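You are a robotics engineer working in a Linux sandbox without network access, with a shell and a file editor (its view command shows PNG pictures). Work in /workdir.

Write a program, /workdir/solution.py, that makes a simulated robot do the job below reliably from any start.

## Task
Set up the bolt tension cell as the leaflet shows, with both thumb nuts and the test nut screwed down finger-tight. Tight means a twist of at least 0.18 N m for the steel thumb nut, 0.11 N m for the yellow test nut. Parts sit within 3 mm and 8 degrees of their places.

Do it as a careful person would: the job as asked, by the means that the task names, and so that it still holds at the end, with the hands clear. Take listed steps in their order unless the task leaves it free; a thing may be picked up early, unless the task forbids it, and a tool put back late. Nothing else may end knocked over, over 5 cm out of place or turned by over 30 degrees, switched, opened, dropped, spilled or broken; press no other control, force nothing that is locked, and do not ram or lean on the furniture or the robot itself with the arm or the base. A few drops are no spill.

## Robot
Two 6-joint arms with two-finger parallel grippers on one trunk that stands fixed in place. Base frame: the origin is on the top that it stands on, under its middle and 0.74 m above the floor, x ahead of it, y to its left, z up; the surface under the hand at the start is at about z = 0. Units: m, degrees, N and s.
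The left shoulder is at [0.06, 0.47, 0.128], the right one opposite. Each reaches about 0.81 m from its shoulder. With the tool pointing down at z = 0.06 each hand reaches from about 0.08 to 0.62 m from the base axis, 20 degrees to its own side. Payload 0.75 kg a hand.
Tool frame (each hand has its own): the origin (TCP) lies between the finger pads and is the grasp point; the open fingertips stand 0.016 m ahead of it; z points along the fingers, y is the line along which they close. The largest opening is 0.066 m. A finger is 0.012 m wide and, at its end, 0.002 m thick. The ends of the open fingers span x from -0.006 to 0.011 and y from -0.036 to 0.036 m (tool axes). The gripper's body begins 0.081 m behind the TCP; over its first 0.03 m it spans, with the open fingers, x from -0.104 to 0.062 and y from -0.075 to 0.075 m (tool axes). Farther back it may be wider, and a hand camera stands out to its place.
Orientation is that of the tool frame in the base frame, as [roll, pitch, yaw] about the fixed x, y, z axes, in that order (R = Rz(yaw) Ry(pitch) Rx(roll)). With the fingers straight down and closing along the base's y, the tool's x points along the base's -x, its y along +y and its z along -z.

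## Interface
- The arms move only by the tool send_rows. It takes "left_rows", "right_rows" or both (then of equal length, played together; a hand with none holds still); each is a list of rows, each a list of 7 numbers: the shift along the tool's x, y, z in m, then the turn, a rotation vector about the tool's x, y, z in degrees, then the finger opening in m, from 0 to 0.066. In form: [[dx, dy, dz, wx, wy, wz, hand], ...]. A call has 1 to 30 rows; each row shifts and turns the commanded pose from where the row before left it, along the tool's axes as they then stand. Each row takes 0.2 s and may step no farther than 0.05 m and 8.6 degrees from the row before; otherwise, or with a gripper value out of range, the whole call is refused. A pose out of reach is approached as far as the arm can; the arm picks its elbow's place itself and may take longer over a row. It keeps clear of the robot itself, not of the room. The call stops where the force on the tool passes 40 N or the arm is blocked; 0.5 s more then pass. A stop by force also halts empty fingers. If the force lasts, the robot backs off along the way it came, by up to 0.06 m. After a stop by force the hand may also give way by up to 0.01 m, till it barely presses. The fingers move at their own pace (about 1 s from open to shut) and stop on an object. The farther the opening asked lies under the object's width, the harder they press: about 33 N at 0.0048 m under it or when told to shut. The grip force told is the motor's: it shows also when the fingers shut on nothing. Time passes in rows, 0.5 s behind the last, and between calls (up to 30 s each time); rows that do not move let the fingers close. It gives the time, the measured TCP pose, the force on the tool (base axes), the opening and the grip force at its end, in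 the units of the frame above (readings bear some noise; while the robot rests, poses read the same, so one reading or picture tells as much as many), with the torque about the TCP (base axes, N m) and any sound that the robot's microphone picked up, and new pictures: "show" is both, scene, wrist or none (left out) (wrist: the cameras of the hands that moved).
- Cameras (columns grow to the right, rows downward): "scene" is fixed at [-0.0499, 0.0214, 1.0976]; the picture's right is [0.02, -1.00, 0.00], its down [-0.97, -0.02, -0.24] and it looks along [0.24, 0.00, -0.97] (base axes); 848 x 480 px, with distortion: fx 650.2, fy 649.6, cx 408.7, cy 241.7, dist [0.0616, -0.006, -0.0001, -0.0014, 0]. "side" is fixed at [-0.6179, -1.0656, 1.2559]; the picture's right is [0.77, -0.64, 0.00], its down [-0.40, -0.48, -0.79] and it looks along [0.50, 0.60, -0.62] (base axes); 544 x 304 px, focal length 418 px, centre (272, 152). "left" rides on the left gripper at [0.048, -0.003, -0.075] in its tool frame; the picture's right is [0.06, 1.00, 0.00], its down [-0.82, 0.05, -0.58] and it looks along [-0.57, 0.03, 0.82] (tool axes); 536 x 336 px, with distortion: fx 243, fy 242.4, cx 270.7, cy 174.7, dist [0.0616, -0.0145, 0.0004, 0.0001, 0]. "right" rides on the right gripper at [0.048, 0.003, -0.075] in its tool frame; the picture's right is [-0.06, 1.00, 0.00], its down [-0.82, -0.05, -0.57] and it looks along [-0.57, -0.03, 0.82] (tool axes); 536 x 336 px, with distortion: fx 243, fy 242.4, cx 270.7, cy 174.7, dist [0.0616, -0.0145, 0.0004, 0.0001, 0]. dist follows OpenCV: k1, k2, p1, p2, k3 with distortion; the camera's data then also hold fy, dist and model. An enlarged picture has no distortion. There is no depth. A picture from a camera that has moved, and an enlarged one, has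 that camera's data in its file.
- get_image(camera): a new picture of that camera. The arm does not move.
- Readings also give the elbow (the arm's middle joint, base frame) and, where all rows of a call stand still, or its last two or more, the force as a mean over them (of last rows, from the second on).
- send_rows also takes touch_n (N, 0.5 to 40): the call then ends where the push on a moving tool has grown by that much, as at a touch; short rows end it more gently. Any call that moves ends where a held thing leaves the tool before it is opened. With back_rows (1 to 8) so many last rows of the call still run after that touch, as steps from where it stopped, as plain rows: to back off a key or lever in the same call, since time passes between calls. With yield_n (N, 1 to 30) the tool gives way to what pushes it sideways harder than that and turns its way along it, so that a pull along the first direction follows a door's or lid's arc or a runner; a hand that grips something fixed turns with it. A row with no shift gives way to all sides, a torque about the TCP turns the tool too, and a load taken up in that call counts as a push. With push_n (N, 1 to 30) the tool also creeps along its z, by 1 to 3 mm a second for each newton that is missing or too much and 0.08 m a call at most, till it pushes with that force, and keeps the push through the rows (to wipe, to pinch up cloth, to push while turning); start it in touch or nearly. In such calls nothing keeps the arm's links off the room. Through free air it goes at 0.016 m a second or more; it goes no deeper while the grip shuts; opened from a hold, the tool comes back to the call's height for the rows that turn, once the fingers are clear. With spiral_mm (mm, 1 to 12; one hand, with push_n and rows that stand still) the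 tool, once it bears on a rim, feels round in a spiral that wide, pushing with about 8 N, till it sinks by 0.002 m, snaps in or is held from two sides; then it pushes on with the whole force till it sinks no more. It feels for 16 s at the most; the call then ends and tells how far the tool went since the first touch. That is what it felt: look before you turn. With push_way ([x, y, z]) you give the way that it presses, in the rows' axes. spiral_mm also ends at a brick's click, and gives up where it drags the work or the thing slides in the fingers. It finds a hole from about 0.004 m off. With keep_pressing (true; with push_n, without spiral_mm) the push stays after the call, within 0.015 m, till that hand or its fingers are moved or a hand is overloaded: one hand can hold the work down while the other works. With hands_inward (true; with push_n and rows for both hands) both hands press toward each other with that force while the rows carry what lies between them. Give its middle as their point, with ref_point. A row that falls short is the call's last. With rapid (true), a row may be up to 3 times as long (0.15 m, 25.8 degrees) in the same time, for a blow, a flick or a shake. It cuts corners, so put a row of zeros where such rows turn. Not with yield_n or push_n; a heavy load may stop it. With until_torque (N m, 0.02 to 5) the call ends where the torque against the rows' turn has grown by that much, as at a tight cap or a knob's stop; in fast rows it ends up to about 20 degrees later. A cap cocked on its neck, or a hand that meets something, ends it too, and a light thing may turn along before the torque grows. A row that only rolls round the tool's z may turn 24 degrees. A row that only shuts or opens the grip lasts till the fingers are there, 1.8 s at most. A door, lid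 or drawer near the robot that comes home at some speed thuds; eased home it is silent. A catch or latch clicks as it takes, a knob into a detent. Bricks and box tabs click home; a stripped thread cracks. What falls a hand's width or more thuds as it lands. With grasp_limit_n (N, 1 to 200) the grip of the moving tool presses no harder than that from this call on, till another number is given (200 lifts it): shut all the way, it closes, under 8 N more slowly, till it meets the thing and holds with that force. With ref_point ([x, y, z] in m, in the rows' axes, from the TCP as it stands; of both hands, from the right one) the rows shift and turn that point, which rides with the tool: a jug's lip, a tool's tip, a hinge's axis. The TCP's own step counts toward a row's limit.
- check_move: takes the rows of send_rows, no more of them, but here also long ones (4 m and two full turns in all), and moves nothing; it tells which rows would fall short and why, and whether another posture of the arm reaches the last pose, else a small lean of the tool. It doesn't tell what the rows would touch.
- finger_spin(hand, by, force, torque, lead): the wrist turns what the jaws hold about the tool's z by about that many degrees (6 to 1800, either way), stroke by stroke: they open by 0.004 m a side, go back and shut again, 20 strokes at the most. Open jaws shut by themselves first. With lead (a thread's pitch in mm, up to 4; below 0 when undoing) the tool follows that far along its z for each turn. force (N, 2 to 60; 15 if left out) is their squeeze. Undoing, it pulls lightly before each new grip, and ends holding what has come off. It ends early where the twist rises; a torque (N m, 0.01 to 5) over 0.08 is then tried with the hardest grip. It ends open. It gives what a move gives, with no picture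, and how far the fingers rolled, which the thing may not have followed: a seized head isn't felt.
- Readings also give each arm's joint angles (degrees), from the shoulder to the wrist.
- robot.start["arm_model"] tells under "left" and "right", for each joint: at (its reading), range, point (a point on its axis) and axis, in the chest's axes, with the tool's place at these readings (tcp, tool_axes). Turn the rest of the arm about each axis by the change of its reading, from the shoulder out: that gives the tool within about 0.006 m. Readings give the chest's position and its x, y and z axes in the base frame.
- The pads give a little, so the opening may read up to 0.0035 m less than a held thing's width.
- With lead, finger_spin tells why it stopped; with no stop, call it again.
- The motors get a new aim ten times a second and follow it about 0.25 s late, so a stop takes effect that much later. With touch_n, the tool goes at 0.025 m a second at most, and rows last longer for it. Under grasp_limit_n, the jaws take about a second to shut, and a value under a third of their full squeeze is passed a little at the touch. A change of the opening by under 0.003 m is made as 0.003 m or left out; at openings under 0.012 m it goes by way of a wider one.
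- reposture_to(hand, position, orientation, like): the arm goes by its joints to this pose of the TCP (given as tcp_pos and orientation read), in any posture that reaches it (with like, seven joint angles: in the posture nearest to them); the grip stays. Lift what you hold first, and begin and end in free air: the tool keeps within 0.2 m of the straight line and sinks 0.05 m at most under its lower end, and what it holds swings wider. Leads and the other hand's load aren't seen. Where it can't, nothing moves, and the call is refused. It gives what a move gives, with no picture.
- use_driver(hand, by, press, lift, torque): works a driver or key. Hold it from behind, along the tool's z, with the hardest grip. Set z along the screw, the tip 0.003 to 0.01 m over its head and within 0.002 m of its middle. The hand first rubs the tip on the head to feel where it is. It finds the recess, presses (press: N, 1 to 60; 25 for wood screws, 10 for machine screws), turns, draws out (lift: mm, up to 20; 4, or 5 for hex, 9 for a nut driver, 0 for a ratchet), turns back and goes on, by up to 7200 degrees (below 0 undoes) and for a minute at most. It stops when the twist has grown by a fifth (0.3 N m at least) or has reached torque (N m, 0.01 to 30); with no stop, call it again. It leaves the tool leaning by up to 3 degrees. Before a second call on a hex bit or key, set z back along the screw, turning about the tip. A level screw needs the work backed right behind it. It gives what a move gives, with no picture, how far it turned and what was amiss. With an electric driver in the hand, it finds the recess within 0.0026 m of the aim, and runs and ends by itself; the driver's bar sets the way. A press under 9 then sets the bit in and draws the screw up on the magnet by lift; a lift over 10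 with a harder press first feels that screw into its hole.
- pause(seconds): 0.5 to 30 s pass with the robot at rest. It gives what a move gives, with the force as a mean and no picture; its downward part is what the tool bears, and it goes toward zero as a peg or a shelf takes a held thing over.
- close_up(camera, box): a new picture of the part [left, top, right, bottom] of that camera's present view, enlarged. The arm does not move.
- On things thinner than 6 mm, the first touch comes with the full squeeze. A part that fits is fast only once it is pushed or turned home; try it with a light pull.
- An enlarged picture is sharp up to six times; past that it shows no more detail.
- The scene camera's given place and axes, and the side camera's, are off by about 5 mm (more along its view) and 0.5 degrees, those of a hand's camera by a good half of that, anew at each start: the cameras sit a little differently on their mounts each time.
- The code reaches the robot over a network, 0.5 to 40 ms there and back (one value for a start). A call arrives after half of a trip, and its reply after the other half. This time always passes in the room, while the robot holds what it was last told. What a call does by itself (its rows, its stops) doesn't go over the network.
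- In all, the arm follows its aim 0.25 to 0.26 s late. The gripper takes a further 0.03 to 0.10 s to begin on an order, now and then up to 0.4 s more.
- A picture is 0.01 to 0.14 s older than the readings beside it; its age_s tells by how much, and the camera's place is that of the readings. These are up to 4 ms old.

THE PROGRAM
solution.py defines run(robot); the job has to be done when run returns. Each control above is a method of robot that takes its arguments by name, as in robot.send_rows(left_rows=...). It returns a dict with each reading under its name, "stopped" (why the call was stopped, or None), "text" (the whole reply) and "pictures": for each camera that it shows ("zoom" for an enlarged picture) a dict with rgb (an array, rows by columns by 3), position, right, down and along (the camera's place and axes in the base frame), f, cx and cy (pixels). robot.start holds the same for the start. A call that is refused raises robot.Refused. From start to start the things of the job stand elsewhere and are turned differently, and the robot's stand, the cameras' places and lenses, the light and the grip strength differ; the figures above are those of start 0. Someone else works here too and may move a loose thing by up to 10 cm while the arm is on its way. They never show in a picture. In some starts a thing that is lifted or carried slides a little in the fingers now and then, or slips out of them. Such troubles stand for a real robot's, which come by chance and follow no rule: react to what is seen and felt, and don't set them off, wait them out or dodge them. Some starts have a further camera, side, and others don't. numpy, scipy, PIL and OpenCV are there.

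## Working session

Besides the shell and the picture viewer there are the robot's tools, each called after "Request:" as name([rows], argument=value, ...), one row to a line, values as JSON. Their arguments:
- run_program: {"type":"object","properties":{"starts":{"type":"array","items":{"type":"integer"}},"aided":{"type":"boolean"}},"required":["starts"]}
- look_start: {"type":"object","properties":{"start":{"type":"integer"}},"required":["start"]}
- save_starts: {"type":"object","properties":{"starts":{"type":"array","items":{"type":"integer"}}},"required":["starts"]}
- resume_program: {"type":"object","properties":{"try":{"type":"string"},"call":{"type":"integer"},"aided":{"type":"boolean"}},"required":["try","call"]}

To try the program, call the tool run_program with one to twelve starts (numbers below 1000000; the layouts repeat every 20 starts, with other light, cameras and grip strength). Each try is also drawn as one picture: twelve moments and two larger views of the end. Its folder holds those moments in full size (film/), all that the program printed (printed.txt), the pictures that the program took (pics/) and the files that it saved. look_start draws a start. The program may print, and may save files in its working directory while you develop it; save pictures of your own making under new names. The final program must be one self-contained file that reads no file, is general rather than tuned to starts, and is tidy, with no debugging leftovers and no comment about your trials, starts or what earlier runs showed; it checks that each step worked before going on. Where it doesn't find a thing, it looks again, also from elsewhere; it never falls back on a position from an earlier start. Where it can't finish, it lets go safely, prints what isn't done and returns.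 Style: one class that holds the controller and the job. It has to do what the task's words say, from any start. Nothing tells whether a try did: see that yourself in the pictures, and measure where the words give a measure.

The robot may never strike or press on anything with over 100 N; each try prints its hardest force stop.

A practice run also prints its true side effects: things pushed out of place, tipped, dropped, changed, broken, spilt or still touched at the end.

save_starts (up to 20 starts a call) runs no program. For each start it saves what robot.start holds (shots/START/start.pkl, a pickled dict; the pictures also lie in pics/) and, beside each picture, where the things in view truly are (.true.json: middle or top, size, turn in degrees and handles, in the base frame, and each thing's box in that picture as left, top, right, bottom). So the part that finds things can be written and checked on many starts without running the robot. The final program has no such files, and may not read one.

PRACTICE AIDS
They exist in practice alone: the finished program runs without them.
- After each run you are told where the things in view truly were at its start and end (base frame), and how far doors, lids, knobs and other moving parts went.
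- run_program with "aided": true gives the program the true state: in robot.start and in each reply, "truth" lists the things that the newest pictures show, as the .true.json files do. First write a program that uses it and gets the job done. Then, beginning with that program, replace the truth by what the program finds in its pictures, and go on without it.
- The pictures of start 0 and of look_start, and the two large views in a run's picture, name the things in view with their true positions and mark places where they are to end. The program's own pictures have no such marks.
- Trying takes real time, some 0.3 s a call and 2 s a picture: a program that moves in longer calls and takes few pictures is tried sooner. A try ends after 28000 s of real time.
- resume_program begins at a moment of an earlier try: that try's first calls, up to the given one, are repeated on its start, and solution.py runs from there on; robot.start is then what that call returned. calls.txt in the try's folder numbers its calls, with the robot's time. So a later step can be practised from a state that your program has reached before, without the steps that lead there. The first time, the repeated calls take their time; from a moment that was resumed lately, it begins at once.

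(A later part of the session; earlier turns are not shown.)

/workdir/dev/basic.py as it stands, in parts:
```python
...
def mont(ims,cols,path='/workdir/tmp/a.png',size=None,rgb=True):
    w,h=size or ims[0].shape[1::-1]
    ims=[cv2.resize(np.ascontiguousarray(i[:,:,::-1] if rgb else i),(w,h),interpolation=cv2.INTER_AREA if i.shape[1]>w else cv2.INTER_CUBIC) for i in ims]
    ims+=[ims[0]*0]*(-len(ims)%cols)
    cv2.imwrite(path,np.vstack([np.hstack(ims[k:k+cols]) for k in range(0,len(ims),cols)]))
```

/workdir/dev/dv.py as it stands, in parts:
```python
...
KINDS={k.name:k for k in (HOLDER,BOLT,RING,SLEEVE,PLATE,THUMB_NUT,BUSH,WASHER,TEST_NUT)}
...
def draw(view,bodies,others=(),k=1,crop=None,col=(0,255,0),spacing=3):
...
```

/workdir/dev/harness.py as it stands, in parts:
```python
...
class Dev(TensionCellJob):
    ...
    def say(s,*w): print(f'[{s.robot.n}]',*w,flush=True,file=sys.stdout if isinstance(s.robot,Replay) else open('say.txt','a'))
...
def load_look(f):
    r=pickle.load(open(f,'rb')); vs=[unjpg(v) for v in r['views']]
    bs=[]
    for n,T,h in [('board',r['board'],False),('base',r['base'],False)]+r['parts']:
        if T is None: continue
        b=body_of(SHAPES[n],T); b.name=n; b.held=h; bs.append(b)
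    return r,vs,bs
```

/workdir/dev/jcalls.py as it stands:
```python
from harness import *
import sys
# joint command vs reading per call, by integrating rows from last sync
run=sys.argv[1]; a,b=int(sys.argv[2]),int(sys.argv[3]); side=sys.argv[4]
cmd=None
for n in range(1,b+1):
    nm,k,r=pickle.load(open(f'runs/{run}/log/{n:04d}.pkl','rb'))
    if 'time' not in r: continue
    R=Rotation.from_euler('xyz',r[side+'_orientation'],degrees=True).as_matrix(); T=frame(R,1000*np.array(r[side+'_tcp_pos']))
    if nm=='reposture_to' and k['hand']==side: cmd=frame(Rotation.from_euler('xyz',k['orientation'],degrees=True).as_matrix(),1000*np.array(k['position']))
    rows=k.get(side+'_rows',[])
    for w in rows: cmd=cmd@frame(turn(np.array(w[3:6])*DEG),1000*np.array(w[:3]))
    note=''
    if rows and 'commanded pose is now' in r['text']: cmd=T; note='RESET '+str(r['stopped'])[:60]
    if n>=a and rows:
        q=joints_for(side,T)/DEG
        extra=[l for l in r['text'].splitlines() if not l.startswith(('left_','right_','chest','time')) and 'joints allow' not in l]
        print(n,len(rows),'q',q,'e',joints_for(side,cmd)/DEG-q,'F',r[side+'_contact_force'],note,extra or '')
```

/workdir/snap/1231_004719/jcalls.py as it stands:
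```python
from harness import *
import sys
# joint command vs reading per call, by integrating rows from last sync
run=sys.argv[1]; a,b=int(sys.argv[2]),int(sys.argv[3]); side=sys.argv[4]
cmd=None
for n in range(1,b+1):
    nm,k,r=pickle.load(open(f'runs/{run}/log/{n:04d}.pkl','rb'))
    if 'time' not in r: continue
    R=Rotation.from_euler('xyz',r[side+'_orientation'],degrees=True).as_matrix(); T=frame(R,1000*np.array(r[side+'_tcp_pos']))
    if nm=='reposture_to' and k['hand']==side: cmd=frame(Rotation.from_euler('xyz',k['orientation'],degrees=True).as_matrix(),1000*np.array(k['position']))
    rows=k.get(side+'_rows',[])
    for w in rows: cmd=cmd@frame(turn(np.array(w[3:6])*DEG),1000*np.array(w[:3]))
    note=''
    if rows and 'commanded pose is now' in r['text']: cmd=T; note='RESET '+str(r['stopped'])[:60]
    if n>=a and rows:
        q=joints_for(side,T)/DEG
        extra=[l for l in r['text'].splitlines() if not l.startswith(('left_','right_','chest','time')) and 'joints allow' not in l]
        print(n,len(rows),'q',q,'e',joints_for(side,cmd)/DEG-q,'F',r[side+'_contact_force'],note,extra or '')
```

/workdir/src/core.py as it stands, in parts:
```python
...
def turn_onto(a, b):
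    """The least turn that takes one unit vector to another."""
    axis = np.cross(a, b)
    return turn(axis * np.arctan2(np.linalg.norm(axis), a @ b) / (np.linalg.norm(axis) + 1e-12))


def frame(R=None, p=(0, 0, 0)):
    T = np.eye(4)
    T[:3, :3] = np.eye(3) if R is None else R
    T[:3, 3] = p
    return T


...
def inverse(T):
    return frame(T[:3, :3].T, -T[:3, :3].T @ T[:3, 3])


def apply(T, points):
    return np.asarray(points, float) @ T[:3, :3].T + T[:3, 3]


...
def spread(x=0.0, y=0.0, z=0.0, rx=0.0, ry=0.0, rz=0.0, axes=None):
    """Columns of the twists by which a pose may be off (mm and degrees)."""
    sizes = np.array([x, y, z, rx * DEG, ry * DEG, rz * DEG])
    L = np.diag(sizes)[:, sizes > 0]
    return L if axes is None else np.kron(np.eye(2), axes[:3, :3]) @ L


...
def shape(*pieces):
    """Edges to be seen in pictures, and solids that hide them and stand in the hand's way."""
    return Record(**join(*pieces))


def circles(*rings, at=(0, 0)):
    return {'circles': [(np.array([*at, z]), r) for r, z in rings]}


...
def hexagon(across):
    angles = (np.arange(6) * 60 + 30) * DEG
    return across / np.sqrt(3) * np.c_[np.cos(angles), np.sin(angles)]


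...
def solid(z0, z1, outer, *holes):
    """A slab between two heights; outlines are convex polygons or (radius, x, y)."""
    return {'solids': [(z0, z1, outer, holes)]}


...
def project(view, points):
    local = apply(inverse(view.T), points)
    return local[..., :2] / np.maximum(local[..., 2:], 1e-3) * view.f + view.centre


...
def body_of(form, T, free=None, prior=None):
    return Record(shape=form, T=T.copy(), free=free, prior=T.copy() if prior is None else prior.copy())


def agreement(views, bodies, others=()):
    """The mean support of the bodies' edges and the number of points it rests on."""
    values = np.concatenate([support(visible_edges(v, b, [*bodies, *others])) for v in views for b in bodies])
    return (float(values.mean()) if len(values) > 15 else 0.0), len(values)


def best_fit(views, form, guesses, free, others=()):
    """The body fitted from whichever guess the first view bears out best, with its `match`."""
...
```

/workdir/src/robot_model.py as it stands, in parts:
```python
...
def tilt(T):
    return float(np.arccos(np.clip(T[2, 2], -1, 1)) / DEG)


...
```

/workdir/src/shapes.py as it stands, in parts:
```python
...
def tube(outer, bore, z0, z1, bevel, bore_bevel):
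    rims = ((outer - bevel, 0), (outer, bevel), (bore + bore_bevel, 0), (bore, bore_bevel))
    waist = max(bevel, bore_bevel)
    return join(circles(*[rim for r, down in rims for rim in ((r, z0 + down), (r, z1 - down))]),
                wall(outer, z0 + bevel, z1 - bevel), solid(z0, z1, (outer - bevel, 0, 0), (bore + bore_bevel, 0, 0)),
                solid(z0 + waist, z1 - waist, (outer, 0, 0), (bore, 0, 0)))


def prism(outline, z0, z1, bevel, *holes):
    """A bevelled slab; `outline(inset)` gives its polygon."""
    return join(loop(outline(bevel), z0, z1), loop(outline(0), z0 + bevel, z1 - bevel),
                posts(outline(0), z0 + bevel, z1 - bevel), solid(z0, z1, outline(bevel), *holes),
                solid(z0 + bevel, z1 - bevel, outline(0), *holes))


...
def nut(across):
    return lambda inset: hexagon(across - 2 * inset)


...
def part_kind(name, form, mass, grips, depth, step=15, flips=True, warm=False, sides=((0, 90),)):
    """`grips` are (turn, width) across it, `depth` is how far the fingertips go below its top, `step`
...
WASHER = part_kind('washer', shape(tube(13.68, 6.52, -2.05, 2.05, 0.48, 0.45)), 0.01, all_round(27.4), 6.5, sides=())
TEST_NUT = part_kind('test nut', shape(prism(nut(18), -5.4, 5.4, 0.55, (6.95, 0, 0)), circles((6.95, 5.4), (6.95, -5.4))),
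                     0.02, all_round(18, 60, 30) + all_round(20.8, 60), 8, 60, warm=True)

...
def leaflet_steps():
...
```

View /workdir/tmp/a.png

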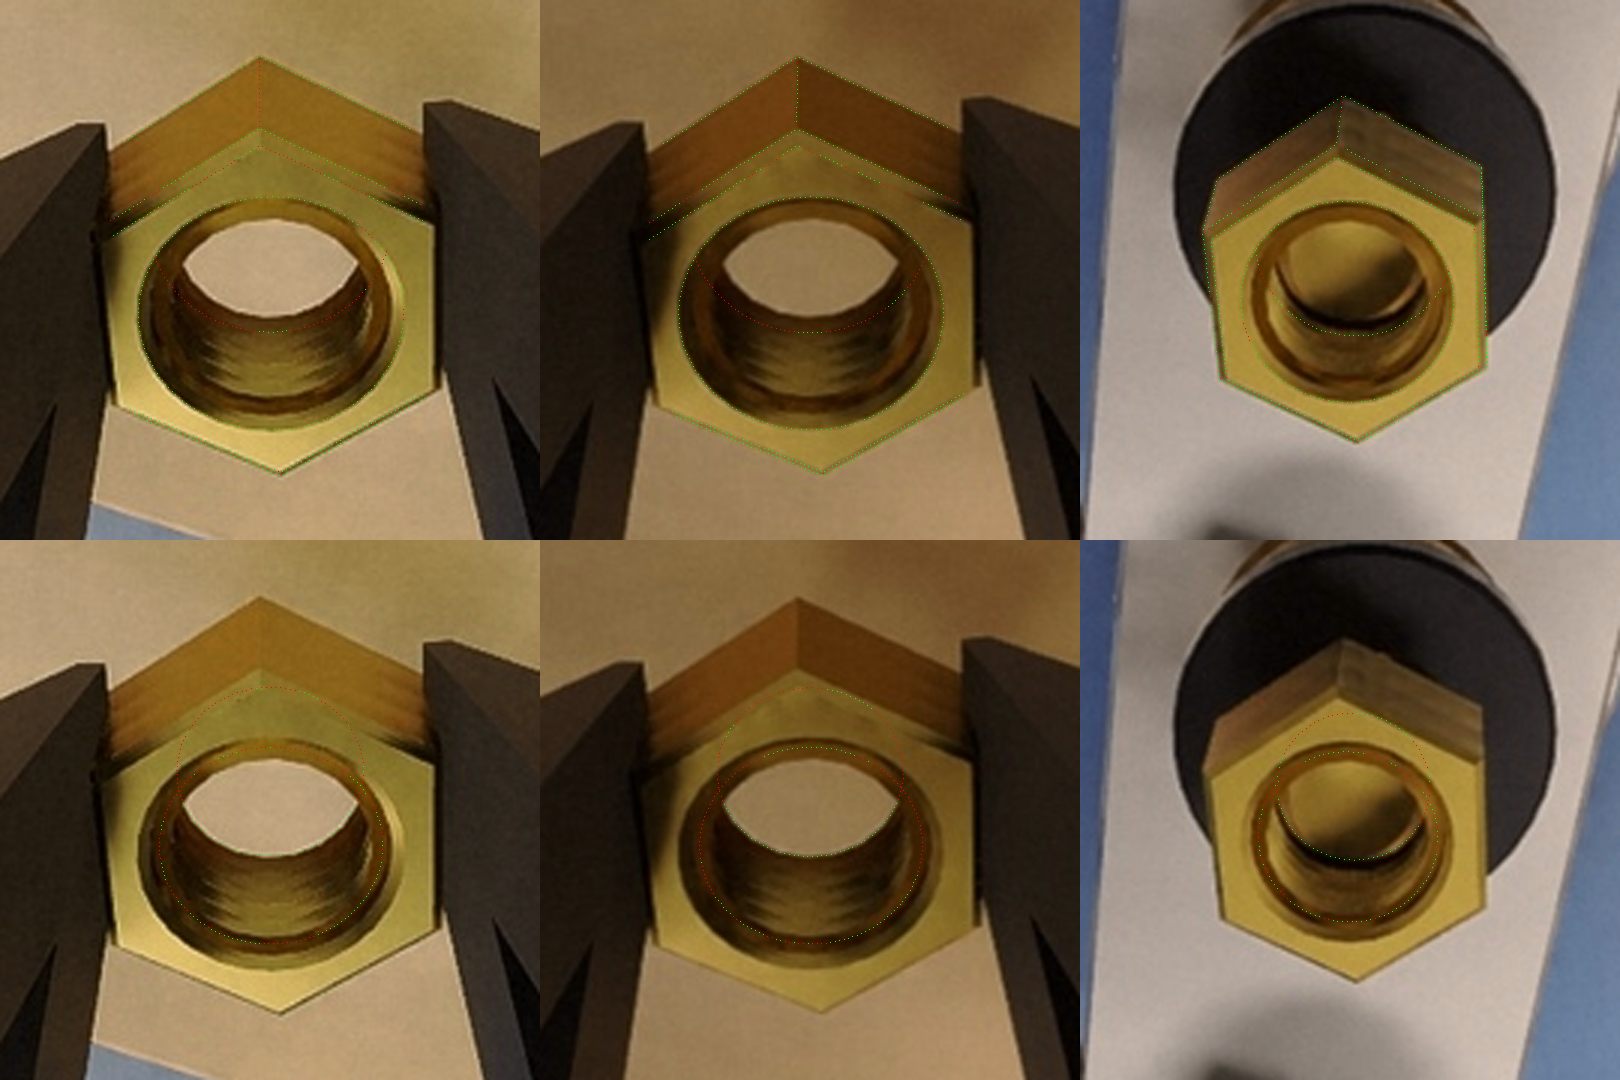

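```bash
cd /workdir && cat > tmp/t8.py <<'E'
from harness import *
data=[]
for run,n in (('017_start44',1207),('017_start44',1243),('017_start57',977),('017_start57',932),('017_start44',1198),('017_start44',1201),('017_start57',920)):
    r,vs,bs=load_look(f'runs/{run}/log/look_{n:04d}.pkl')
    b=[b for b in bs if b.name=='test nut'][0]; data.append((vs[1],b))
def form(r,z): return shape(prism(nut(18), -5.4, 5.4, 0.55, (6.95, 0, 0)), circles((6.95, 5.4), (6.95, -5.4),(r,z),(r,-z)), solid(-z,z,hexagon(17),(r,0,0)))
for r in (5.0,5.15,5.3,5.45):
    for z in (3.4,3.7,4.0,4.3,4.6):
        ms=[]
        for v,b in data:
            p=best_fit([v],form(r,z),[b.T],spread(.7,.7,.7,1,1,1)); ms.append(p.match)
        print(r,z,round(np.mean(ms),3),np.array(ms))
print(np.array([best_fit([v],TEST_NUT.shape,[b.T],spread(.7,.7,.7,1,1,1)).match for v,b in data]))
E
./py tmp/t8.py
```

```text
5.0 3.4 0.73 [0.7  0.72 0.73 0.73 0.72 0.73 0.77]
5.0 3.7 0.73 [0.69 0.72 0.73 0.73 0.72 0.74 0.77]
5.0 4.0 0.729 [0.69 0.72 0.74 0.73 0.73 0.74 0.76]
5.0 4.3 0.723 [0.68 0.7  0.73 0.72 0.73 0.74 0.76]
5.0 4.6 0.708 [0.66 0.68 0.71 0.68 0.74 0.73 0.75]
5.15 3.4 0.716 [0.69 0.68 0.71 0.73 0.71 0.72 0.76]
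5.15 3.7 0.73 [0.7  0.71 0.73 0.74 0.73 0.73 0.76]
5.15 4.0 0.738 [0.7  0.72 0.74 0.75 0.75 0.75 0.77]
5.15 4.3 0.746 [0.7  0.72 0.75 0.75 0.76 0.76 0.77]
5.15 4.6 0.757 [0.71 0.73 0.76 0.77 0.77 0.77 0.78]
5.3 3.4 0.691 [0.65 0.64 0.67 0.72 0.72 0.7  0.74]
5.3 3.7 0.718 [0.69 0.67 0.71 0.75 0.74 0.72 0.75]
5.3 4.0 0.742 [0.7  0.71 0.74 0.76 0.77 0.75 0.76]
5.3 4.3 0.767 [0.73 0.75 0.77 0.78 0.78 0.78 0.79]
5.3 4.6 0.774 [0.73 0.76 0.78 0.79 0.78 0.78 0.79]
5.45 3.4 0.678 [0.61 0.64 0.66 0.68 0.73 0.7  0.72]
5.45 3.7 0.699 [0.65 0.64 0.68 0.72 0.75 0.72 0.74]
5.45 4.0 0.735 [0.7  0.69 0.73 0.75 0.76 0.75 0.76]
5.45 4.3 0.762 [0.73 0.74 0.76 0.79 0.77 0.77 0.78]
5.45 4.6 0.769 [0.74 0.75 0.77 0.79 0.77 0.78 0.79]
[0.65 0.67 0.69 0.71 0.75 0.74 0.79]
```

```bash
cd /workdir && python3 - <<'E'
import re
s=open('src/shapes.py').read()
s=s.replace("""TEST_NUT = part_kind('test nut', shape(prism(nut(18), -5.4, 5.4, 0.55, (6.95, 0, 0)), circles((6.95, 5.4), (6.95, -5.4))),
""","""TEST_NUT = part_kind('test nut', shape(prism(nut(18), -5.4, 5.4, 0.55, (6.95, 0, 0)), solid(-4.5, 4.5, hexagon(17), (5.33, 0, 0)),
                                       circles((6.95, 5.4), (6.95, -5.4), (5.33, 4.5), (5.33, -4.5))),
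""")
open('src/shapes.py','w').write(s)
E
cat > tmp/t9.py <<'E'
from harness import *
import re
steps={s.kind.name:s for s in leaflet_steps()}
for st in (41,43,44,48,55,57):
    run=f'017_start{st}'
    for l in open(f'runs/{run}/say.txt'):
        m=re.match(r'\[(\d+)\]  released (holder|bolt|ring|sleeve|plate|bush|washer) \[(.*)\]',l)
        if not m: continue
        vals=np.array(m[3].split(),float)
        if abs(vals[0])>60: continue
        r,vs,bs=load_look(f'runs/{run}/log/look_{int(m[1]):04d}.pkl')
        base=bs[1]; s=steps[m[2]]
        b=min([b for b in bs if b.name==m[2]],key=lambda b:np.linalg.norm(b.T[:3,3]-apply(base.T,vals[:3])))
        others=[o for o in bs if o is not b]
        free=best_fit(vs,b.shape,[b.T],spread(1.5,1.5,1.5,2,2,3),others)
        out=[]
        for dz in (-2.5,-1.2,0,1.2,2.5,4):
            T=frame(turn_onto(b.T[:3,2],Z)@b.T[:3,:3],b.T[:3,3]); T[2,3]=s.seat+dz
            eye=vs[0].T[:3,3]; T[:2,3]=eye[:2]+(b.T[:2,3]-eye[:2])*(T[2,3]-eye[2])/(b.T[2,3]-eye[2])
            c=best_fit(vs,b.shape,[T],spread(1.5,1.5,0,0,0,3),others); out.append(c.match)
            if dz==0: xy=(inverse(base.T)@c.T)[:2,3]
        print(st,m[1],m[2],'dz %.1f tilt %.1f'%(free.T[2,3]-s.seat,tilt(free.T)),'free %.2f'%free.match,np.array(out),xy)
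E
./py tmp/t9.py
```

```text
41 98 holder dz -0.2 tilt 0.5 free 0.86 [0.71 0.84 0.86 0.84 0.73 0.64] [ 0.3  -0.09]
41 126 bolt dz 0.4 tilt 0.1 free 0.78 [0.7  0.77 0.78 0.76 0.72 0.66] [-0.54  0.62]
41 155 ring dz 1.3 tilt 0.3 free 0.82 [0.69 0.75 0.76 0.83 0.75 0.55] [0.2 1.2]
41 191 sleeve dz 0.4 tilt 0.2 free 0.78 [0.73 0.77 0.77 0.78 0.75 0.67] [-54.89   0.23]
41 217 sleeve dz -0.5 tilt 0.4 free 0.66 [0.58 0.62 0.67 0.65 0.59 0.51] [54.37 -0.3 ]
41 254 plate dz -0.6 tilt 0.2 free 0.72 [0.62 0.71 0.73 0.71 0.6  0.49] [ 0.28 -0.06]
41 580 bush dz 1.6 tilt 1.7 free 0.82 [0.73 0.79 0.81 0.82 0.79 0.74] [1.92 0.29]
41 624 bush dz -0.4 tilt 0.6 free 0.75 [0.69 0.74 0.76 0.75 0.71 0.63] [ 0.68 -0.39]
41 676 washer dz 1.1 tilt 0.4 free 0.81 [0.67 0.72 0.77 0.81 0.81 0.75] [-0.61  0.47]
43 98 holder dz 1.7 tilt 2.2 free 0.75 [0.54 0.69 0.72 0.72 0.69 0.61] [ 0.37 -0.13]
43 123 holder dz 1.4 tilt 1.9 free 0.75 [0.56 0.69 0.73 0.73 0.68 0.6 ] [ 0.22 -0.3 ]
43 155 bolt dz 0.3 tilt 0.0 free 0.78 [0.72 0.77 0.78 0.76 0.7  0.66] [0.43 0.28]
43 191 ring dz 1.1 tilt 0.3 free 0.82 [0.67 0.74 0.77 0.82 0.74 0.57] [0.38 1.  ]
43 222 sleeve dz 0.5 tilt 0.1 free 0.81 [0.75 0.79 0.8  0.8  0.78 0.69] [-54.9    0.56]
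43 253 sleeve dz -0.4 tilt 0.2 free 0.66 [0.6  0.64 0.67 0.68 0.66 0.61] [54.96 -0.53]
43 288 sleeve dz 0.3 tilt 0.2 free 0.69 [0.59 0.64 0.68 0.7  0.67 0.6 ] [55.2  -0.57]
43 318 plate dz -0.7 tilt 0.4 free 0.75 [0.64 0.74 0.76 0.72 0.6  0.51] [ 0.21 -0.52]
44 95 holder dz -0.4 tilt 0.4 free 0.81 [0.68 0.79 0.82 0.77 0.65 0.57] [-0.25 -0.38]
44 125 bolt dz 0.4 tilt 0.1 free 0.74 [0.69 0.73 0.74 0.74 0.72 0.69] [ 0.42 -0.11]
44 155 ring dz 1.5 tilt 3.3 free 0.83 [0.73 0.76 0.8  0.84 0.81 0.66] [0.74 0.36]
44 192 sleeve dz 0.4 tilt 0.2 free 0.73 [0.67 0.72 0.73 0.72 0.67 0.58] [-54.56   0.35]
44 219 sleeve dz 0.2 tilt 0.1 free 0.70 [0.6  0.65 0.7  0.71 0.67 0.58] [54.53  0.22]
44 249 plate dz -0.7 tilt 0.4 free 0.77 [0.66 0.76 0.77 0.75 0.64 0.49] [0.55 0.14]
44 1018 bush dz 1.7 tilt 0.5 free 0.81 [0.69 0.76 0.8  0.81 0.8  0.74] [1.64 0.2 ]
44 1168 bush dz 1.1 tilt 3.2 free 0.80 [0.72 0.77 0.78 0.77 0.74 0.66] [-0.37  1.15]
44 1195 washer dz 1.3 tilt 0.8 free 0.79 [0.65 0.7  0.77 0.79 0.78 0.71] [-0.04  0.47]
48 96 holder dz 1.2 tilt 1.6 free 0.73 [0.62 0.72 0.73 0.7  0.63 0.52] [-0.47 -0.45]
48 125 bolt dz 0.4 tilt 0.3 free 0.71 [0.71 0.74 0.71 0.67 0.68 0.63] [0.27 0.13]
48 156 ring dz 1.1 tilt 0.4 free 0.81 [0.7  0.71 0.78 0.82 0.75 0.6 ] [0.99 0.96]
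48 210 sleeve dz -0.3 tilt 0.3 free 0.71 [0.67 0.71 0.71 0.7  0.68 0.63] [-55.51   0.14]
48 241 sleeve dz 0.3 tilt 0.2 free 0.68 [0.61 0.65 0.68 0.69 0.66 0.59] [54.75 -0.02]
48 272 plate dz -0.6 tilt 0.3 free 0.74 [0.62 0.72 0.75 0.74 0.63 0.53] [ 0.53 -0.27]
55 154 holder dz -0.3 tilt 0.3 free 0.82 [0.68 0.8  0.82 0.77 0.67 0.6 ] [-0.26 -0.02]
55 187 bolt dz 0.1 tilt 0.3 free 0.73 [0.7  0.73 0.71 0.67 0.65 0.57] [ 0.44 -0.13]
55 213 ring dz 1.1 tilt 0.3 free 0.82 [0.71 0.76 0.78 0.82 0.72 0.51] [0.84 0.04]
55 256 sleeve dz 0.1 tilt 0.1 free 0.73 [0.68 0.71 0.73 0.73 0.69 0.62] [-54.63   0.4 ]
55 288 sleeve dz -0.1 tilt 0.4 free 0.71 [0.62 0.67 0.69 0.7  0.64 0.56] [55.15  0.07]
55 757 bush dz 2.0 tilt 0.6 free 0.79 [0.66 0.73 0.77 0.79 0.78 0.76] [1.04 0.76]
55 958 bush dz -58.1 tilt 0.1 free 0.84 [ 0.07  0.05 -0.03 -0.01  0.04  0.17] [ -29.02 -167.18]
55 1004 bush dz 0.6 tilt 0.3 free 0.80 [0.69 0.76 0.79 0.8  0.78 0.72] [-0.13  0.31]
55 1041 washer dz 2.1 tilt 0.9 free 0.81 [0.59 0.66 0.71 0.8  0.82 0.79] [-1.57  1.26]
55 1073 washer dz 2.0 tilt 1.1 free 0.82 [0.62 0.69 0.74 0.8  0.82 0.77] [-1.72  1.04]
55 1113 washer dz 1.5 tilt 1.1 free 0.80 [0.64 0.71 0.78 0.8  0.79 0.75] [-0.97  0.62]
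57 93 holder dz -0.1 tilt 0.2 free 0.78 [0.65 0.76 0.78 0.74 0.64 0.55] [-0.33 -0.37]
57 121 bolt dz 0.2 tilt 0.9 free 0.72 [0.69 0.72 0.74 0.73 0.7  0.7 ] [-0.46 -0.05]
57 153 ring dz 1.3 tilt 0.3 free 0.81 [0.7  0.73 0.76 0.81 0.73 0.55] [0.7  0.68]
57 182 sleeve dz 0.1 tilt 0.2 free 0.72 [0.67 0.71 0.71 0.72 0.68 0.61] [-55.2   0.2]
57 208 sleeve dz -0.2 tilt 0.3 free 0.66 [0.57 0.62 0.66 0.66 0.63 0.55] [55.02 -0.23]
57 237 plate dz -0.7 tilt 0.4 free 0.76 [0.67 0.75 0.77 0.75 0.64 0.52] [ 0.34 -0.22]
57 832 bush dz 1.3 tilt 3.1 free 0.78 [0.73 0.77 0.77 0.75 0.72 0.65] [2.21 0.44]
57 873 washer dz 1.8 tilt 1.2 free 0.79 [0.6  0.68 0.72 0.78 0.8  0.77] [-1.3   0.14]
57 914 washer dz 1.3 tilt 0.7 free 0.76 [0.63 0.69 0.74 0.76 0.77 0.74] [-0.65 -0.38]
```

```bash
cd /workdir && cat > tmp/t10.py <<'E'
from harness import *
import re,collections
res=collections.defaultdict(list)
for st in (41,43,44,48,49,55,57,59):
    run=f'017_start{st}'
    L=open(f'runs/{run}/say.txt').read().splitlines()
    for i,l in enumerate(L):
        m=re.match(r'\[(\d+)\]   inspect (.*?) [\d.]+ \[',l)
        if not m or 'released' in L[i+1] or ' nut [' in L[i+1]: continue
        r,vs,bs=load_look(f'runs/{run}/log/look_{int(m[1]):04d}.pkl')
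        b=min([b for b in bs if b.name==m[2]] or [None],key=lambda b:b and np.linalg.norm(b.T[:3,3]-r['tool'][:3,3]))
        if b is None or tilt(b.T)>3 or b.T[2,3]>50: continue
        k=KINDS[m[2]]
        if len(res[m[2]])>=22: continue
        others=[o for o in bs if o is not b]
        free=best_fit(vs,b.shape,[b.T],spread(2,2,2,0,0,3),others)
        if free.match<0.55: continue
        low=free.T[2,3]-k.height/2
        res[m[2]].append((low,np.linalg.norm(vs[0].T[:3,3]-b.T[:3,3])))
for k,v in res.items():
    v=np.array(v); print(k,'bottom',np.round(v[:,0],1),'median %.2f'%np.median(v[:,0]),'dist %.0f'%v[:,1].mean())
E
./py tmp/t10.py
```

```text
holder bottom [12.1 12.  11.9 11.9 26.2 24.  12.  12.  12.2 12.1 12.1 12.  12.3 12.3 12.1 12.  11.9 11.9] median 12.05 dist 128
bolt bottom [12.1 12.2 11.9 12.3 12.1 12.4 12.3 12.  12.2 12.2 12.3 12.  12. ] median 12.17 dist 148
ring bottom [12.6 12.3 12.1 11.9 12.2 12.  12.2 12.2 12.3 12.  12.4 12.6 12.4 12.1] median 12.23 dist 125
sleeve bottom [12.5 12.4 11.8 11.9 12.2 12.2 12.2 12.1 12.  12.  12.3 12.3 12.1 12.  12.3 12.1 12.4 12.2 12.2 12.1 12.  12.2] median 12.16 dist 136
plate bottom [20.  20.1 20.3 20.2 20.1 20.1 20.3 20.1 20.2 20.1 20.1 20.  20.2 20.1 30.6 20.4 20.1 20.3 20.1] median 20.14 dist 123
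thumb nut bottom [12.2 12.1 12.1 12.  12.1 12.  13.  12.5 12.2 12.  12.3 12.1 12.5 12.2 12.3 12.  12.2 12.  12.4 12.  12.4 12.1] median 12.14 dist 125
bush bottom [12.3 12.1 12.4 12.2 12.8 12.6 12.9 13.  13.  13.  13.2 13.3 13.1 13.2 13.1 13.1 13.7 13.8 12.1 12.  12.7 12.8] median 12.94 dist 126
washer bottom [22.2 22.1 22.1 21.4 22.7 21.8 22.4 21.6] median 22.12 dist 120
test nut bottom [12.1 12.  12.1 12.1 12.1 12.1 12.3 12.2 11.8 12.1 12.2 12.1 12.2 12.1 12.1 12.1 12.4 12.1 11.6 11.1] median 12.10 dist 124
```

```bash
cd /workdir && cat > tmp/t11.py <<'E'
from harness import *
import re,collections
true={'ring':59.0,'bush':82.0,'washer':96.0,'sleeve':52.5}
data=collections.defaultdict(list)
for st in (41,43,44,48,55,57):
    run=f'017_start{st}'
    for l in open(f'runs/{run}/say.txt'):
        m=re.match(r'\[(\d+)\]  released (ring|bush|washer) \[(.*)\]',l)
        if not m: continue
        vals=np.array(m[3].split(),float)
        if abs(vals[0])>10 or abs(vals[2]-true[m[2]])>4: continue
        r,vs,bs=load_look(f'runs/{run}/log/look_{int(m[1]):04d}.pkl')
        b=min([b for b in bs if b.name==m[2]],key=lambda b:np.linalg.norm(b.T[:3,3]-apply(bs[1].T,vals[:3])))
        data[m[2]].append((st,vs,b,[o for o in bs if o is not b]))
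ims=[]
for k,d in data.items():
    for st,vs,b,others in d[:2]:
        v=vs[1]; R=KINDS[k].radius*v.f/np.linalg.norm(v.T[:3,3]-b.T[:3,3])*1.1
        ims.append(cv2.resize(draw(v,[b],others,k=3,crop=(project(v,b.T[:3,3]),int(R)),spacing=2),(540,540),interpolation=cv2.INTER_NEAREST if R<90 else cv2.INTER_AREA))
mont(ims,3)
E
./py tmp/t11.py
```

```text
(no output)
```

View /workdir/tmp/a.png

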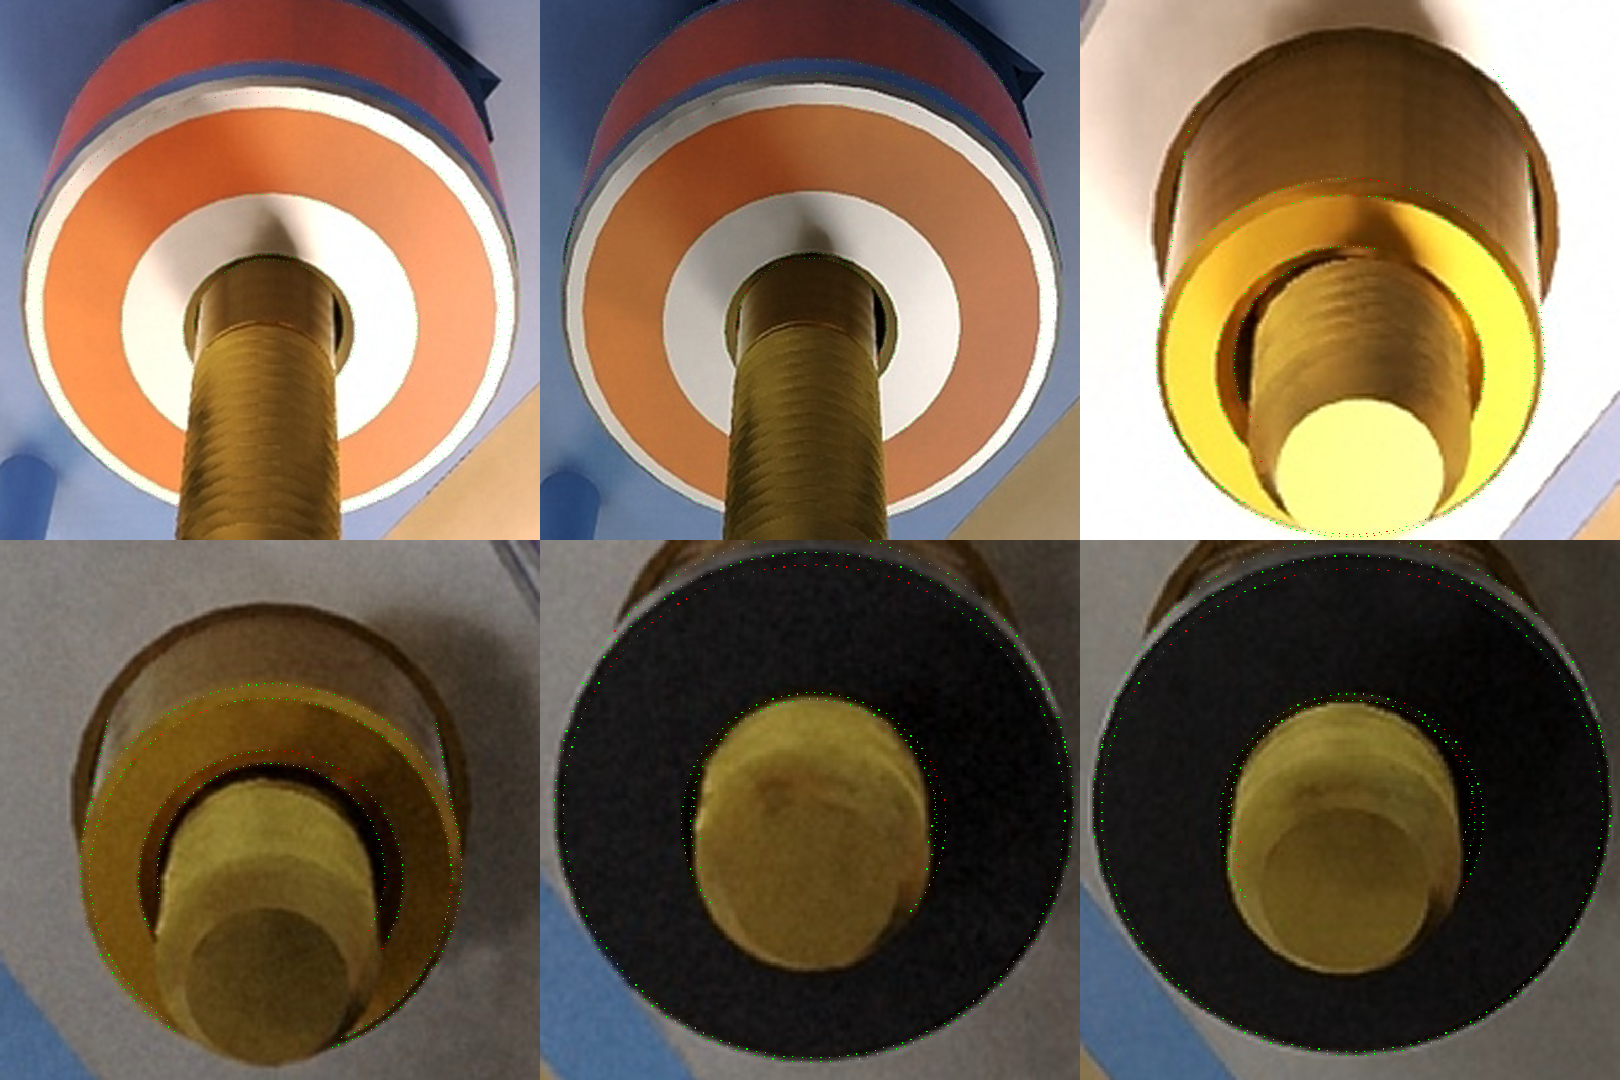

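```bash
cd /workdir && cat >> tmp/t11.py <<'E'
from scipy.optimize import minimize
forms={'ring':(lambda p: shape(tube(p[0],p[1],-11,11,p[2],p[3]),circles((p[4],11.1),(p[5],11.1),(p[0]+.05,p[6]),(p[0]+.05,-p[6]))),[21.95,6.6,.9,1.0,12.95,20.05,7.8]),
 'bush':(lambda p: shape(tube(p[0],p[1],-12,12,p[2],p[3])),[11.1,6.6,.6,1.0]),
 'washer':(lambda p: shape(tube(p[0],p[1],-2,2,p[2],p[3])),[13.92,6.6,.48,.45])}
for k,d in data.items():
    f,p0=forms[k]; p=np.array(p0)
    def ev(p,show=False):
        ms=[];zs=[]
        for st,vs,b,others in d:
            T=frame(np.eye(3),b.T[:3,3]); T[2,3]=true[k]; eye=vs[0].T[:3,3]; T[:2,3]=eye[:2]+(b.T[:2,3]-eye[:2])*(T[2,3]-eye[2])/(b.T[2,3]-eye[2])
            c=body_of(f(p),T,spread(1,1,0,0.3,0.3,0)); fit(vs[1:],[c],None,(2,1.1,.8),others); ms.append(agreement(vs[1:],[c],others)[0])
            if show: zs.append(best_fit(vs,f(p),[c.T],spread(1.5,1.5,1.5,2,2,3),others).T[2,3]-true[k])
        if show: print(k,p,'match %.3f'%np.mean(ms),'dz',np.array(zs))
        return np.mean(ms)
    ev(p,True); best=ev(p)
    for stepsz in (0.1,0.05):
        for i in range(len(p)):
            for sgn in (1,-1):
                while True:
                    q=p.copy(); q[i]+=sgn*stepsz; m=ev(q)
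                    if m>best+1e-4: best,p=m,q
                    else: break
    ev(p,True)
E
time ./py tmp/t11.py
```

```text
ring [21.95  6.6   0.9   1.   12.95 20.05  7.8 ] match 0.809 dz [0.54 0.29 0.27 0.22 0.32 0.4 ]
ring [22.05  6.6   0.7   0.95 13.05 19.95  7.8 ] match 0.852 dz [ 0.02 -0.15 -0.09 -0.29 -0.19 -0.17]
bush [11.1  6.6  0.6  1. ] match 0.819 dz [ 0.49 -1.55  0.75 -0.01  1.1  -0.4   0.23]
bush [11.15  6.6   0.6   1.05] match 0.820 dz [ 0.04 -2.08  0.3  -0.53  0.64 -0.89 -0.26]
washer [13.92  6.6   0.48  0.45] match 0.775 dz [-0.32 -0.26  0.67  0.59  0.09  0.06 -0.21]
washer [13.97  5.6   0.28  0.5 ] match 0.885 dz [-0.99 -0.79  0.15  0.08 -0.1  -0.33 -0.53]
real	0m30.127s
user	0m29.828s
sys	0m0.272s
```

```bash
cd /workdir && cat runs/017_start44/printed.txt | uniq -c | head -40; cat runs/017_start48/printed.txt | uniq -c | head; awk '/^\[678\] !!/,/checkpoint washer/' runs/017_start44/say.txt | grep -vE "look|creep|blob|held" | cut -c1-170 | head -60
```

```text
      1 thumb nut: the thumb nut is not where it was expected
      1 bush: the bush does not go home
      5 bush: a pose is out of the left arm's reach
      1 bush: the bush does not go home
      1 test nut: the test nut sits askew in the fingers
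      1 test nut: the test nut is not where it was expected
      3 test nut: the test nut sits askew in the fingers
      1 test nut: the test nut is not where it was expected
      1 test nut: the test nut sits askew in the fingers
      1 test nut: the test nut is not where it was expected
      1 The cell is built and its three nuts are tight.
      1 thumb nut: the left arm stopped: stopped in row 27 (left hand): the held thing left the tool; the commanded pose is now the measured one
      2 thumb nut: the thumb nut is not where it was expected
      4 thumb nut: a pose is out of the right arm's reach
      1 thumb nut: the thumb nut is not where it was expected
      3 thumb nut: no arm can take the thumb nut where it is
      1 Giving up: the thumb nut could not be fitted
      1 Not done: thumb nut, thumb nut, bush, washer, test nut
[678] !! recover  None
[678] == checkpoint recover t 1132.4 cpu 181
[689]   inspect bush 0.86 [ 0.   -0.01 -0.01 -0.    0.01 -0.01]
[689]  released bush [-267.85  -14.87   24.94   -0.23   -0.06   44.6 ]
[691] board [314.22 -35.67   0.  ] (0.7329828652803375, 789)
[692]    still bush 0.79
[693]    still washer 0.89
[694]    still test nut 0.79
[694] plan bush direct left 0.53 [-44.97   0.68 127.56  -0.43  41.8    0.6 ] [-63.81  37.49  58.42   0.71  74.12  -4.06] [310.73 -34.39  82.3 ]
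[697]   inspect bush 0.88 [-0.01  0.   -0.01  0.01 -0.   -0.  ]
[700]   inspect bush 0.89 [-0.    0.01  0.    0.01 -0.   -0.  ]
[701]  grasp miss [-0.88  0.04  0.6   0.12 -0.   -0.16]
[702]  width 20.6 22
[717]   dipped [-0.08  0.73 -2.54  0.23  0.46  3.18]
[718]   pressed [-0.25  0.1  -1.08 -0.06  0.09  0.14]
[719]   pressed [ 0.12 -0.87  5.31 -0.48 -0.27 -0.25]
[720]   pressed [ 0.36 -1.6   4.72 -0.93 -0.41  0.3 ]
[721]   wiggled [310.9  -35.97  83.84]
[745]   dipped [ 0.39  0.41 -3.32  1.03  0.51  7.2 ]
[746]   pressed [-0.64  0.24 -1.56  0.14  0.08 -0.11]
[747]   pressed [-0.06 -0.35  9.17 -0.83 -0.43  0.18]
[748]   pressed [ 0.42 -0.68  4.81 -1.03 -0.54 -0.03]
[749]   wiggled [311.09 -34.95  83.54]
[753] !! recover  None
[753] == checkpoint recover t 1248.6 cpu 197
[763]   inspect bush 0.85 [ 0.02 -0.02 -0.02 -0.01 -0.02  0.02]
[763]  released bush [-269.54  -14.15   24.97   -0.17   -0.09   30.18]
[765] board [312.36 -32.99   0.  ] (0.7316519679378108, 788)
[766]    still bush 0.78
[767]    still washer 0.9
[768]    still test nut 0.79
[768] plan bush direct left 0.53 [-44.73   0.54 127.72  -0.28  41.74   0.15] [-63.81  37.49  58.42   0.71  74.12  -4.06] [310.73 -34.39  82.3 ]
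[771]   inspect bush 0.88 [-0.02  0.    0.    0.    0.01 -0.  ]
[774]   inspect bush 0.88 [-0.01  0.   -0.    0.01  0.01 -0.02]
[775]  grasp miss [-0.52  0.78  0.91 -0.15  0.17 -0.05]
[776]  width 20.400000000000002 22
[795]   dipped [-0.26 -0.34 -2.76 -0.24 -0.1  -1.43]
[796]   pressed [ 0.79  0.26 -5.65  0.07 -0.06 -0.21]
[797]   pressed [ 0.62 -0.83  5.83 -0.44 -0.13  0.17]
[798]   pressed [ 0.75 -0.94  4.93 -1.05 -0.47  0.18]
[799]   wiggled [311.52 -35.59  84.24]
[807]   dipped [ 0.62  0.01 -5.24  0.39  0.45 -0.08]
[808]   pressed [-0.06 -0.26 -0.96 -0.16 -0.18 -0.05]
[809]   pressed [ 0.22 -0.95  5.33 -0.75 -0.37  0.12]
[810]   pressed [ 0.53 -1.21  4.84 -1.13 -0.57 -0.11]
[811]   wiggled [311.02 -35.48  83.72]
[815] !! recover  None
[815] == checkpoint recover t 1349.7 cpu 211
[826]   inspect bush 0.83 [ 0.01 -0.01 -0.01 -0.   -0.    0.  ]
[826]  released bush [-271.34  -14.65   24.98   -0.08   -0.11   15.36]
[828] board [313.18 -33.95   0.  ] (0.7302471007787031, 789)
[829]    still bush 0.79
[830]    still washer 0.9
[831]    still test nut 0.79
[831] plan bush direct left 0.53 [-44.62   0.25 128.1   -0.16  41.61   0.01] [-63.81  37.49  58.42   0.71  74.12  -4.06] [310.73 -34.39  82.3 ]
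[834]   inspect bush 0.89 [-0.02 -0.   -0.02 -0.01  0.04  0.  ]
[837]   inspect bush 0.88 [-0.    0.   -0.    0.    0.01 -0.01]
[838]  grasp miss [-0.44  0.24  0.19  0.03  0.11  0.16]
[839]  width 20.6 22
[852]   dipped [ 0.04  0.7  -2.06 -0.1   0.16  0.17]
```

```bash
cd /workdir && grep -E "^\[(749|75[0-7]|81[1-9])\]" runs/017_start44/say.txt | cut -c1-170; ./py dev/jcalls.py 017_start44 746 756 left | cut -c1-220; grep -B6 -A1 "!! recover" runs/017_start48/say.txt | grep -vE "creep|checkpoint" | cut -c1-170 | sed -n 14,50p
```

```text
[749]   wiggled [311.09 -34.95  83.54]
[753]   held 0.83 [-1.89 -0.12  3.79  0.17 -4.94 -0.  ]
[753]   look left 0.79 1886 [-0.08 -0.2   0.32 -0.18 -0.04 -0.06] [0.13 0.19 0.13 0.08 0.05 0.05]
[753] !! recover  None
[753] == checkpoint recover t 1248.6 cpu 197
[757]   held 0.85 [-0.    0.02  0.01 -0.02  0.02 -0.  ]
[757]   look left 0.76 141 [-0.74  1.31  0.19  0.08  0.   -0.05] [0.32 0.35 0.15 0.09 0.1  0.1 ]
[811]   wiggled [311.02 -35.48  83.72]
[815]   held 0.81 [-1.28 -0.07  2.32  0.45 -6.11  0.04]
[815]   look left 0.8 1922 [-0.38  0.2   0.22 -0.13 -0.18  0.01] [0.13 0.2  0.14 0.08 0.05 0.05]
[815] !! recover  None
[815] == checkpoint recover t 1349.7 cpu 211
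[819]   held 0.84 [-0.01  0.01  0.03 -0.02 -0.02 -0.  ]
[819]   look left 0.77 145 [-0.46  1.28  0.33  0.04  0.15 -0.1 ] [0.16 0.34 0.14 0.09 0.06 0.09]
746 16 q [-65.74  45.66  38.08   5.02  92.31  -2.84] e [ 0.05 -3.16  0.54 -0.16 -0.58  0.19] F [3.5, -8.9, 1.9]  
747 17 q [-65.71  43.84  45.3    5.07  85.81  -3.18] e [ 0.06 -2.02  0.46 -0.03 -0.53  0.02] F [3.0, -6.6, 4.7]  
748 11 q [-65.68  43.69  46.44   5.06  84.61  -2.95] e [ 0.02  0.68  0.11 -0.02 -0.11  0.24] F [-1.3, 0.6, 14.2]  
749 13 q [-65.68  44.18  46.19   5.07  84.79  -2.14] e [ 0.03  0.18  0.38 -0.03 -0.3  -0.57] F [-0.1, 0.5, 13.9]  
750 18 q [-65.73  47.29  32.78   5.05  96.61  -2.95] e [ 0.03 -0.97 -0.65  0.01  0.08 -0.11] F [-2.7, 6.3, -3.9]  
751 7 q [-65.73  49.4   24.47   5.08 102.31  -2.75] e [ 0.02 -0.18 -1.36 -0.    0.36  0.2 ] F [-2.5, 6.8, -3.0]  
755 26 q [-47.68   3.3  117.49   5.82  59.23  14.6 ] e [ 0.11 -1.67 -0.09 -0.05  0.06 -0.01] F [2.4, -3.0, -0.3]  
--
[453]   twisted 302 of 303 False 0.02
[459]   look right 0.38 2797 [-3.73 -3.07 -0.37  0.52 -0.04  1.  ] [0.15 0.2  0.1  0.04 0.06 0.04]
[459]   inspect thumb nut 0.15 [-0.05 -0.61 -0.04  6.95 -1.15  1.27]
[459] !! recover  None
[461] !! recover  None
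[463] !! recover  None
[465] !! recover  None
[467] !! recover  None
--
[478]    still thumb nut 0.69
[479]    blob [324.    95.99] ('thumb nut', 0.78, np.float64(5.18), 0)
[479]  found thumb nut [321.18  93.27  19.55] 0 0.78
[479] plan thumb nut direct left 0.01 [-55.27  27.28  89.41  -0.    63.31  -5.  ] [-60.35  34.95  62.33   0.    82.72  -0.07] [316.36  19.63  88.75]
[483]   look left 0.15 1164 [-1.88 -0.5   0.11  0.14  0.53 -0.52] [0.17 0.14 0.21 0.12 0.11 0.09]
[483]   inspect thumb nut 0.09 [  -0.39   -3.21    0.   -179.22   16.51    0.03]
[483] !! recover  None
--
[500]    blob [ 262.   -461.94] None
[501]    blob [ 469.98 -231.97] ('thumb nut', 0.23, np.float64(-0.25), 180)
[502]    blob [347.99   4.  ] ('thumb nut', 0.23, np.float64(-0.28), 90)
[503]    blob [349.99 -93.99] None
[504]    blob [ 471.98 -163.98] ('thumb nut', 0.67, np.float64(4.89), 90)
[504]  found thumb nut [ 490.7  -154.27   13.05] 90 0.67
[504] !! recover  None
[505] board [330.74 -48.62   0.  ] (0.7355696039543392, 871)
[506]    still bush 0.85
[507]    still washer 0.89
[508]    still test nut 0.82
[509]    still thumb nut 0.69
[510]    still thumb nut 0.66
[510] !! recover  None
```

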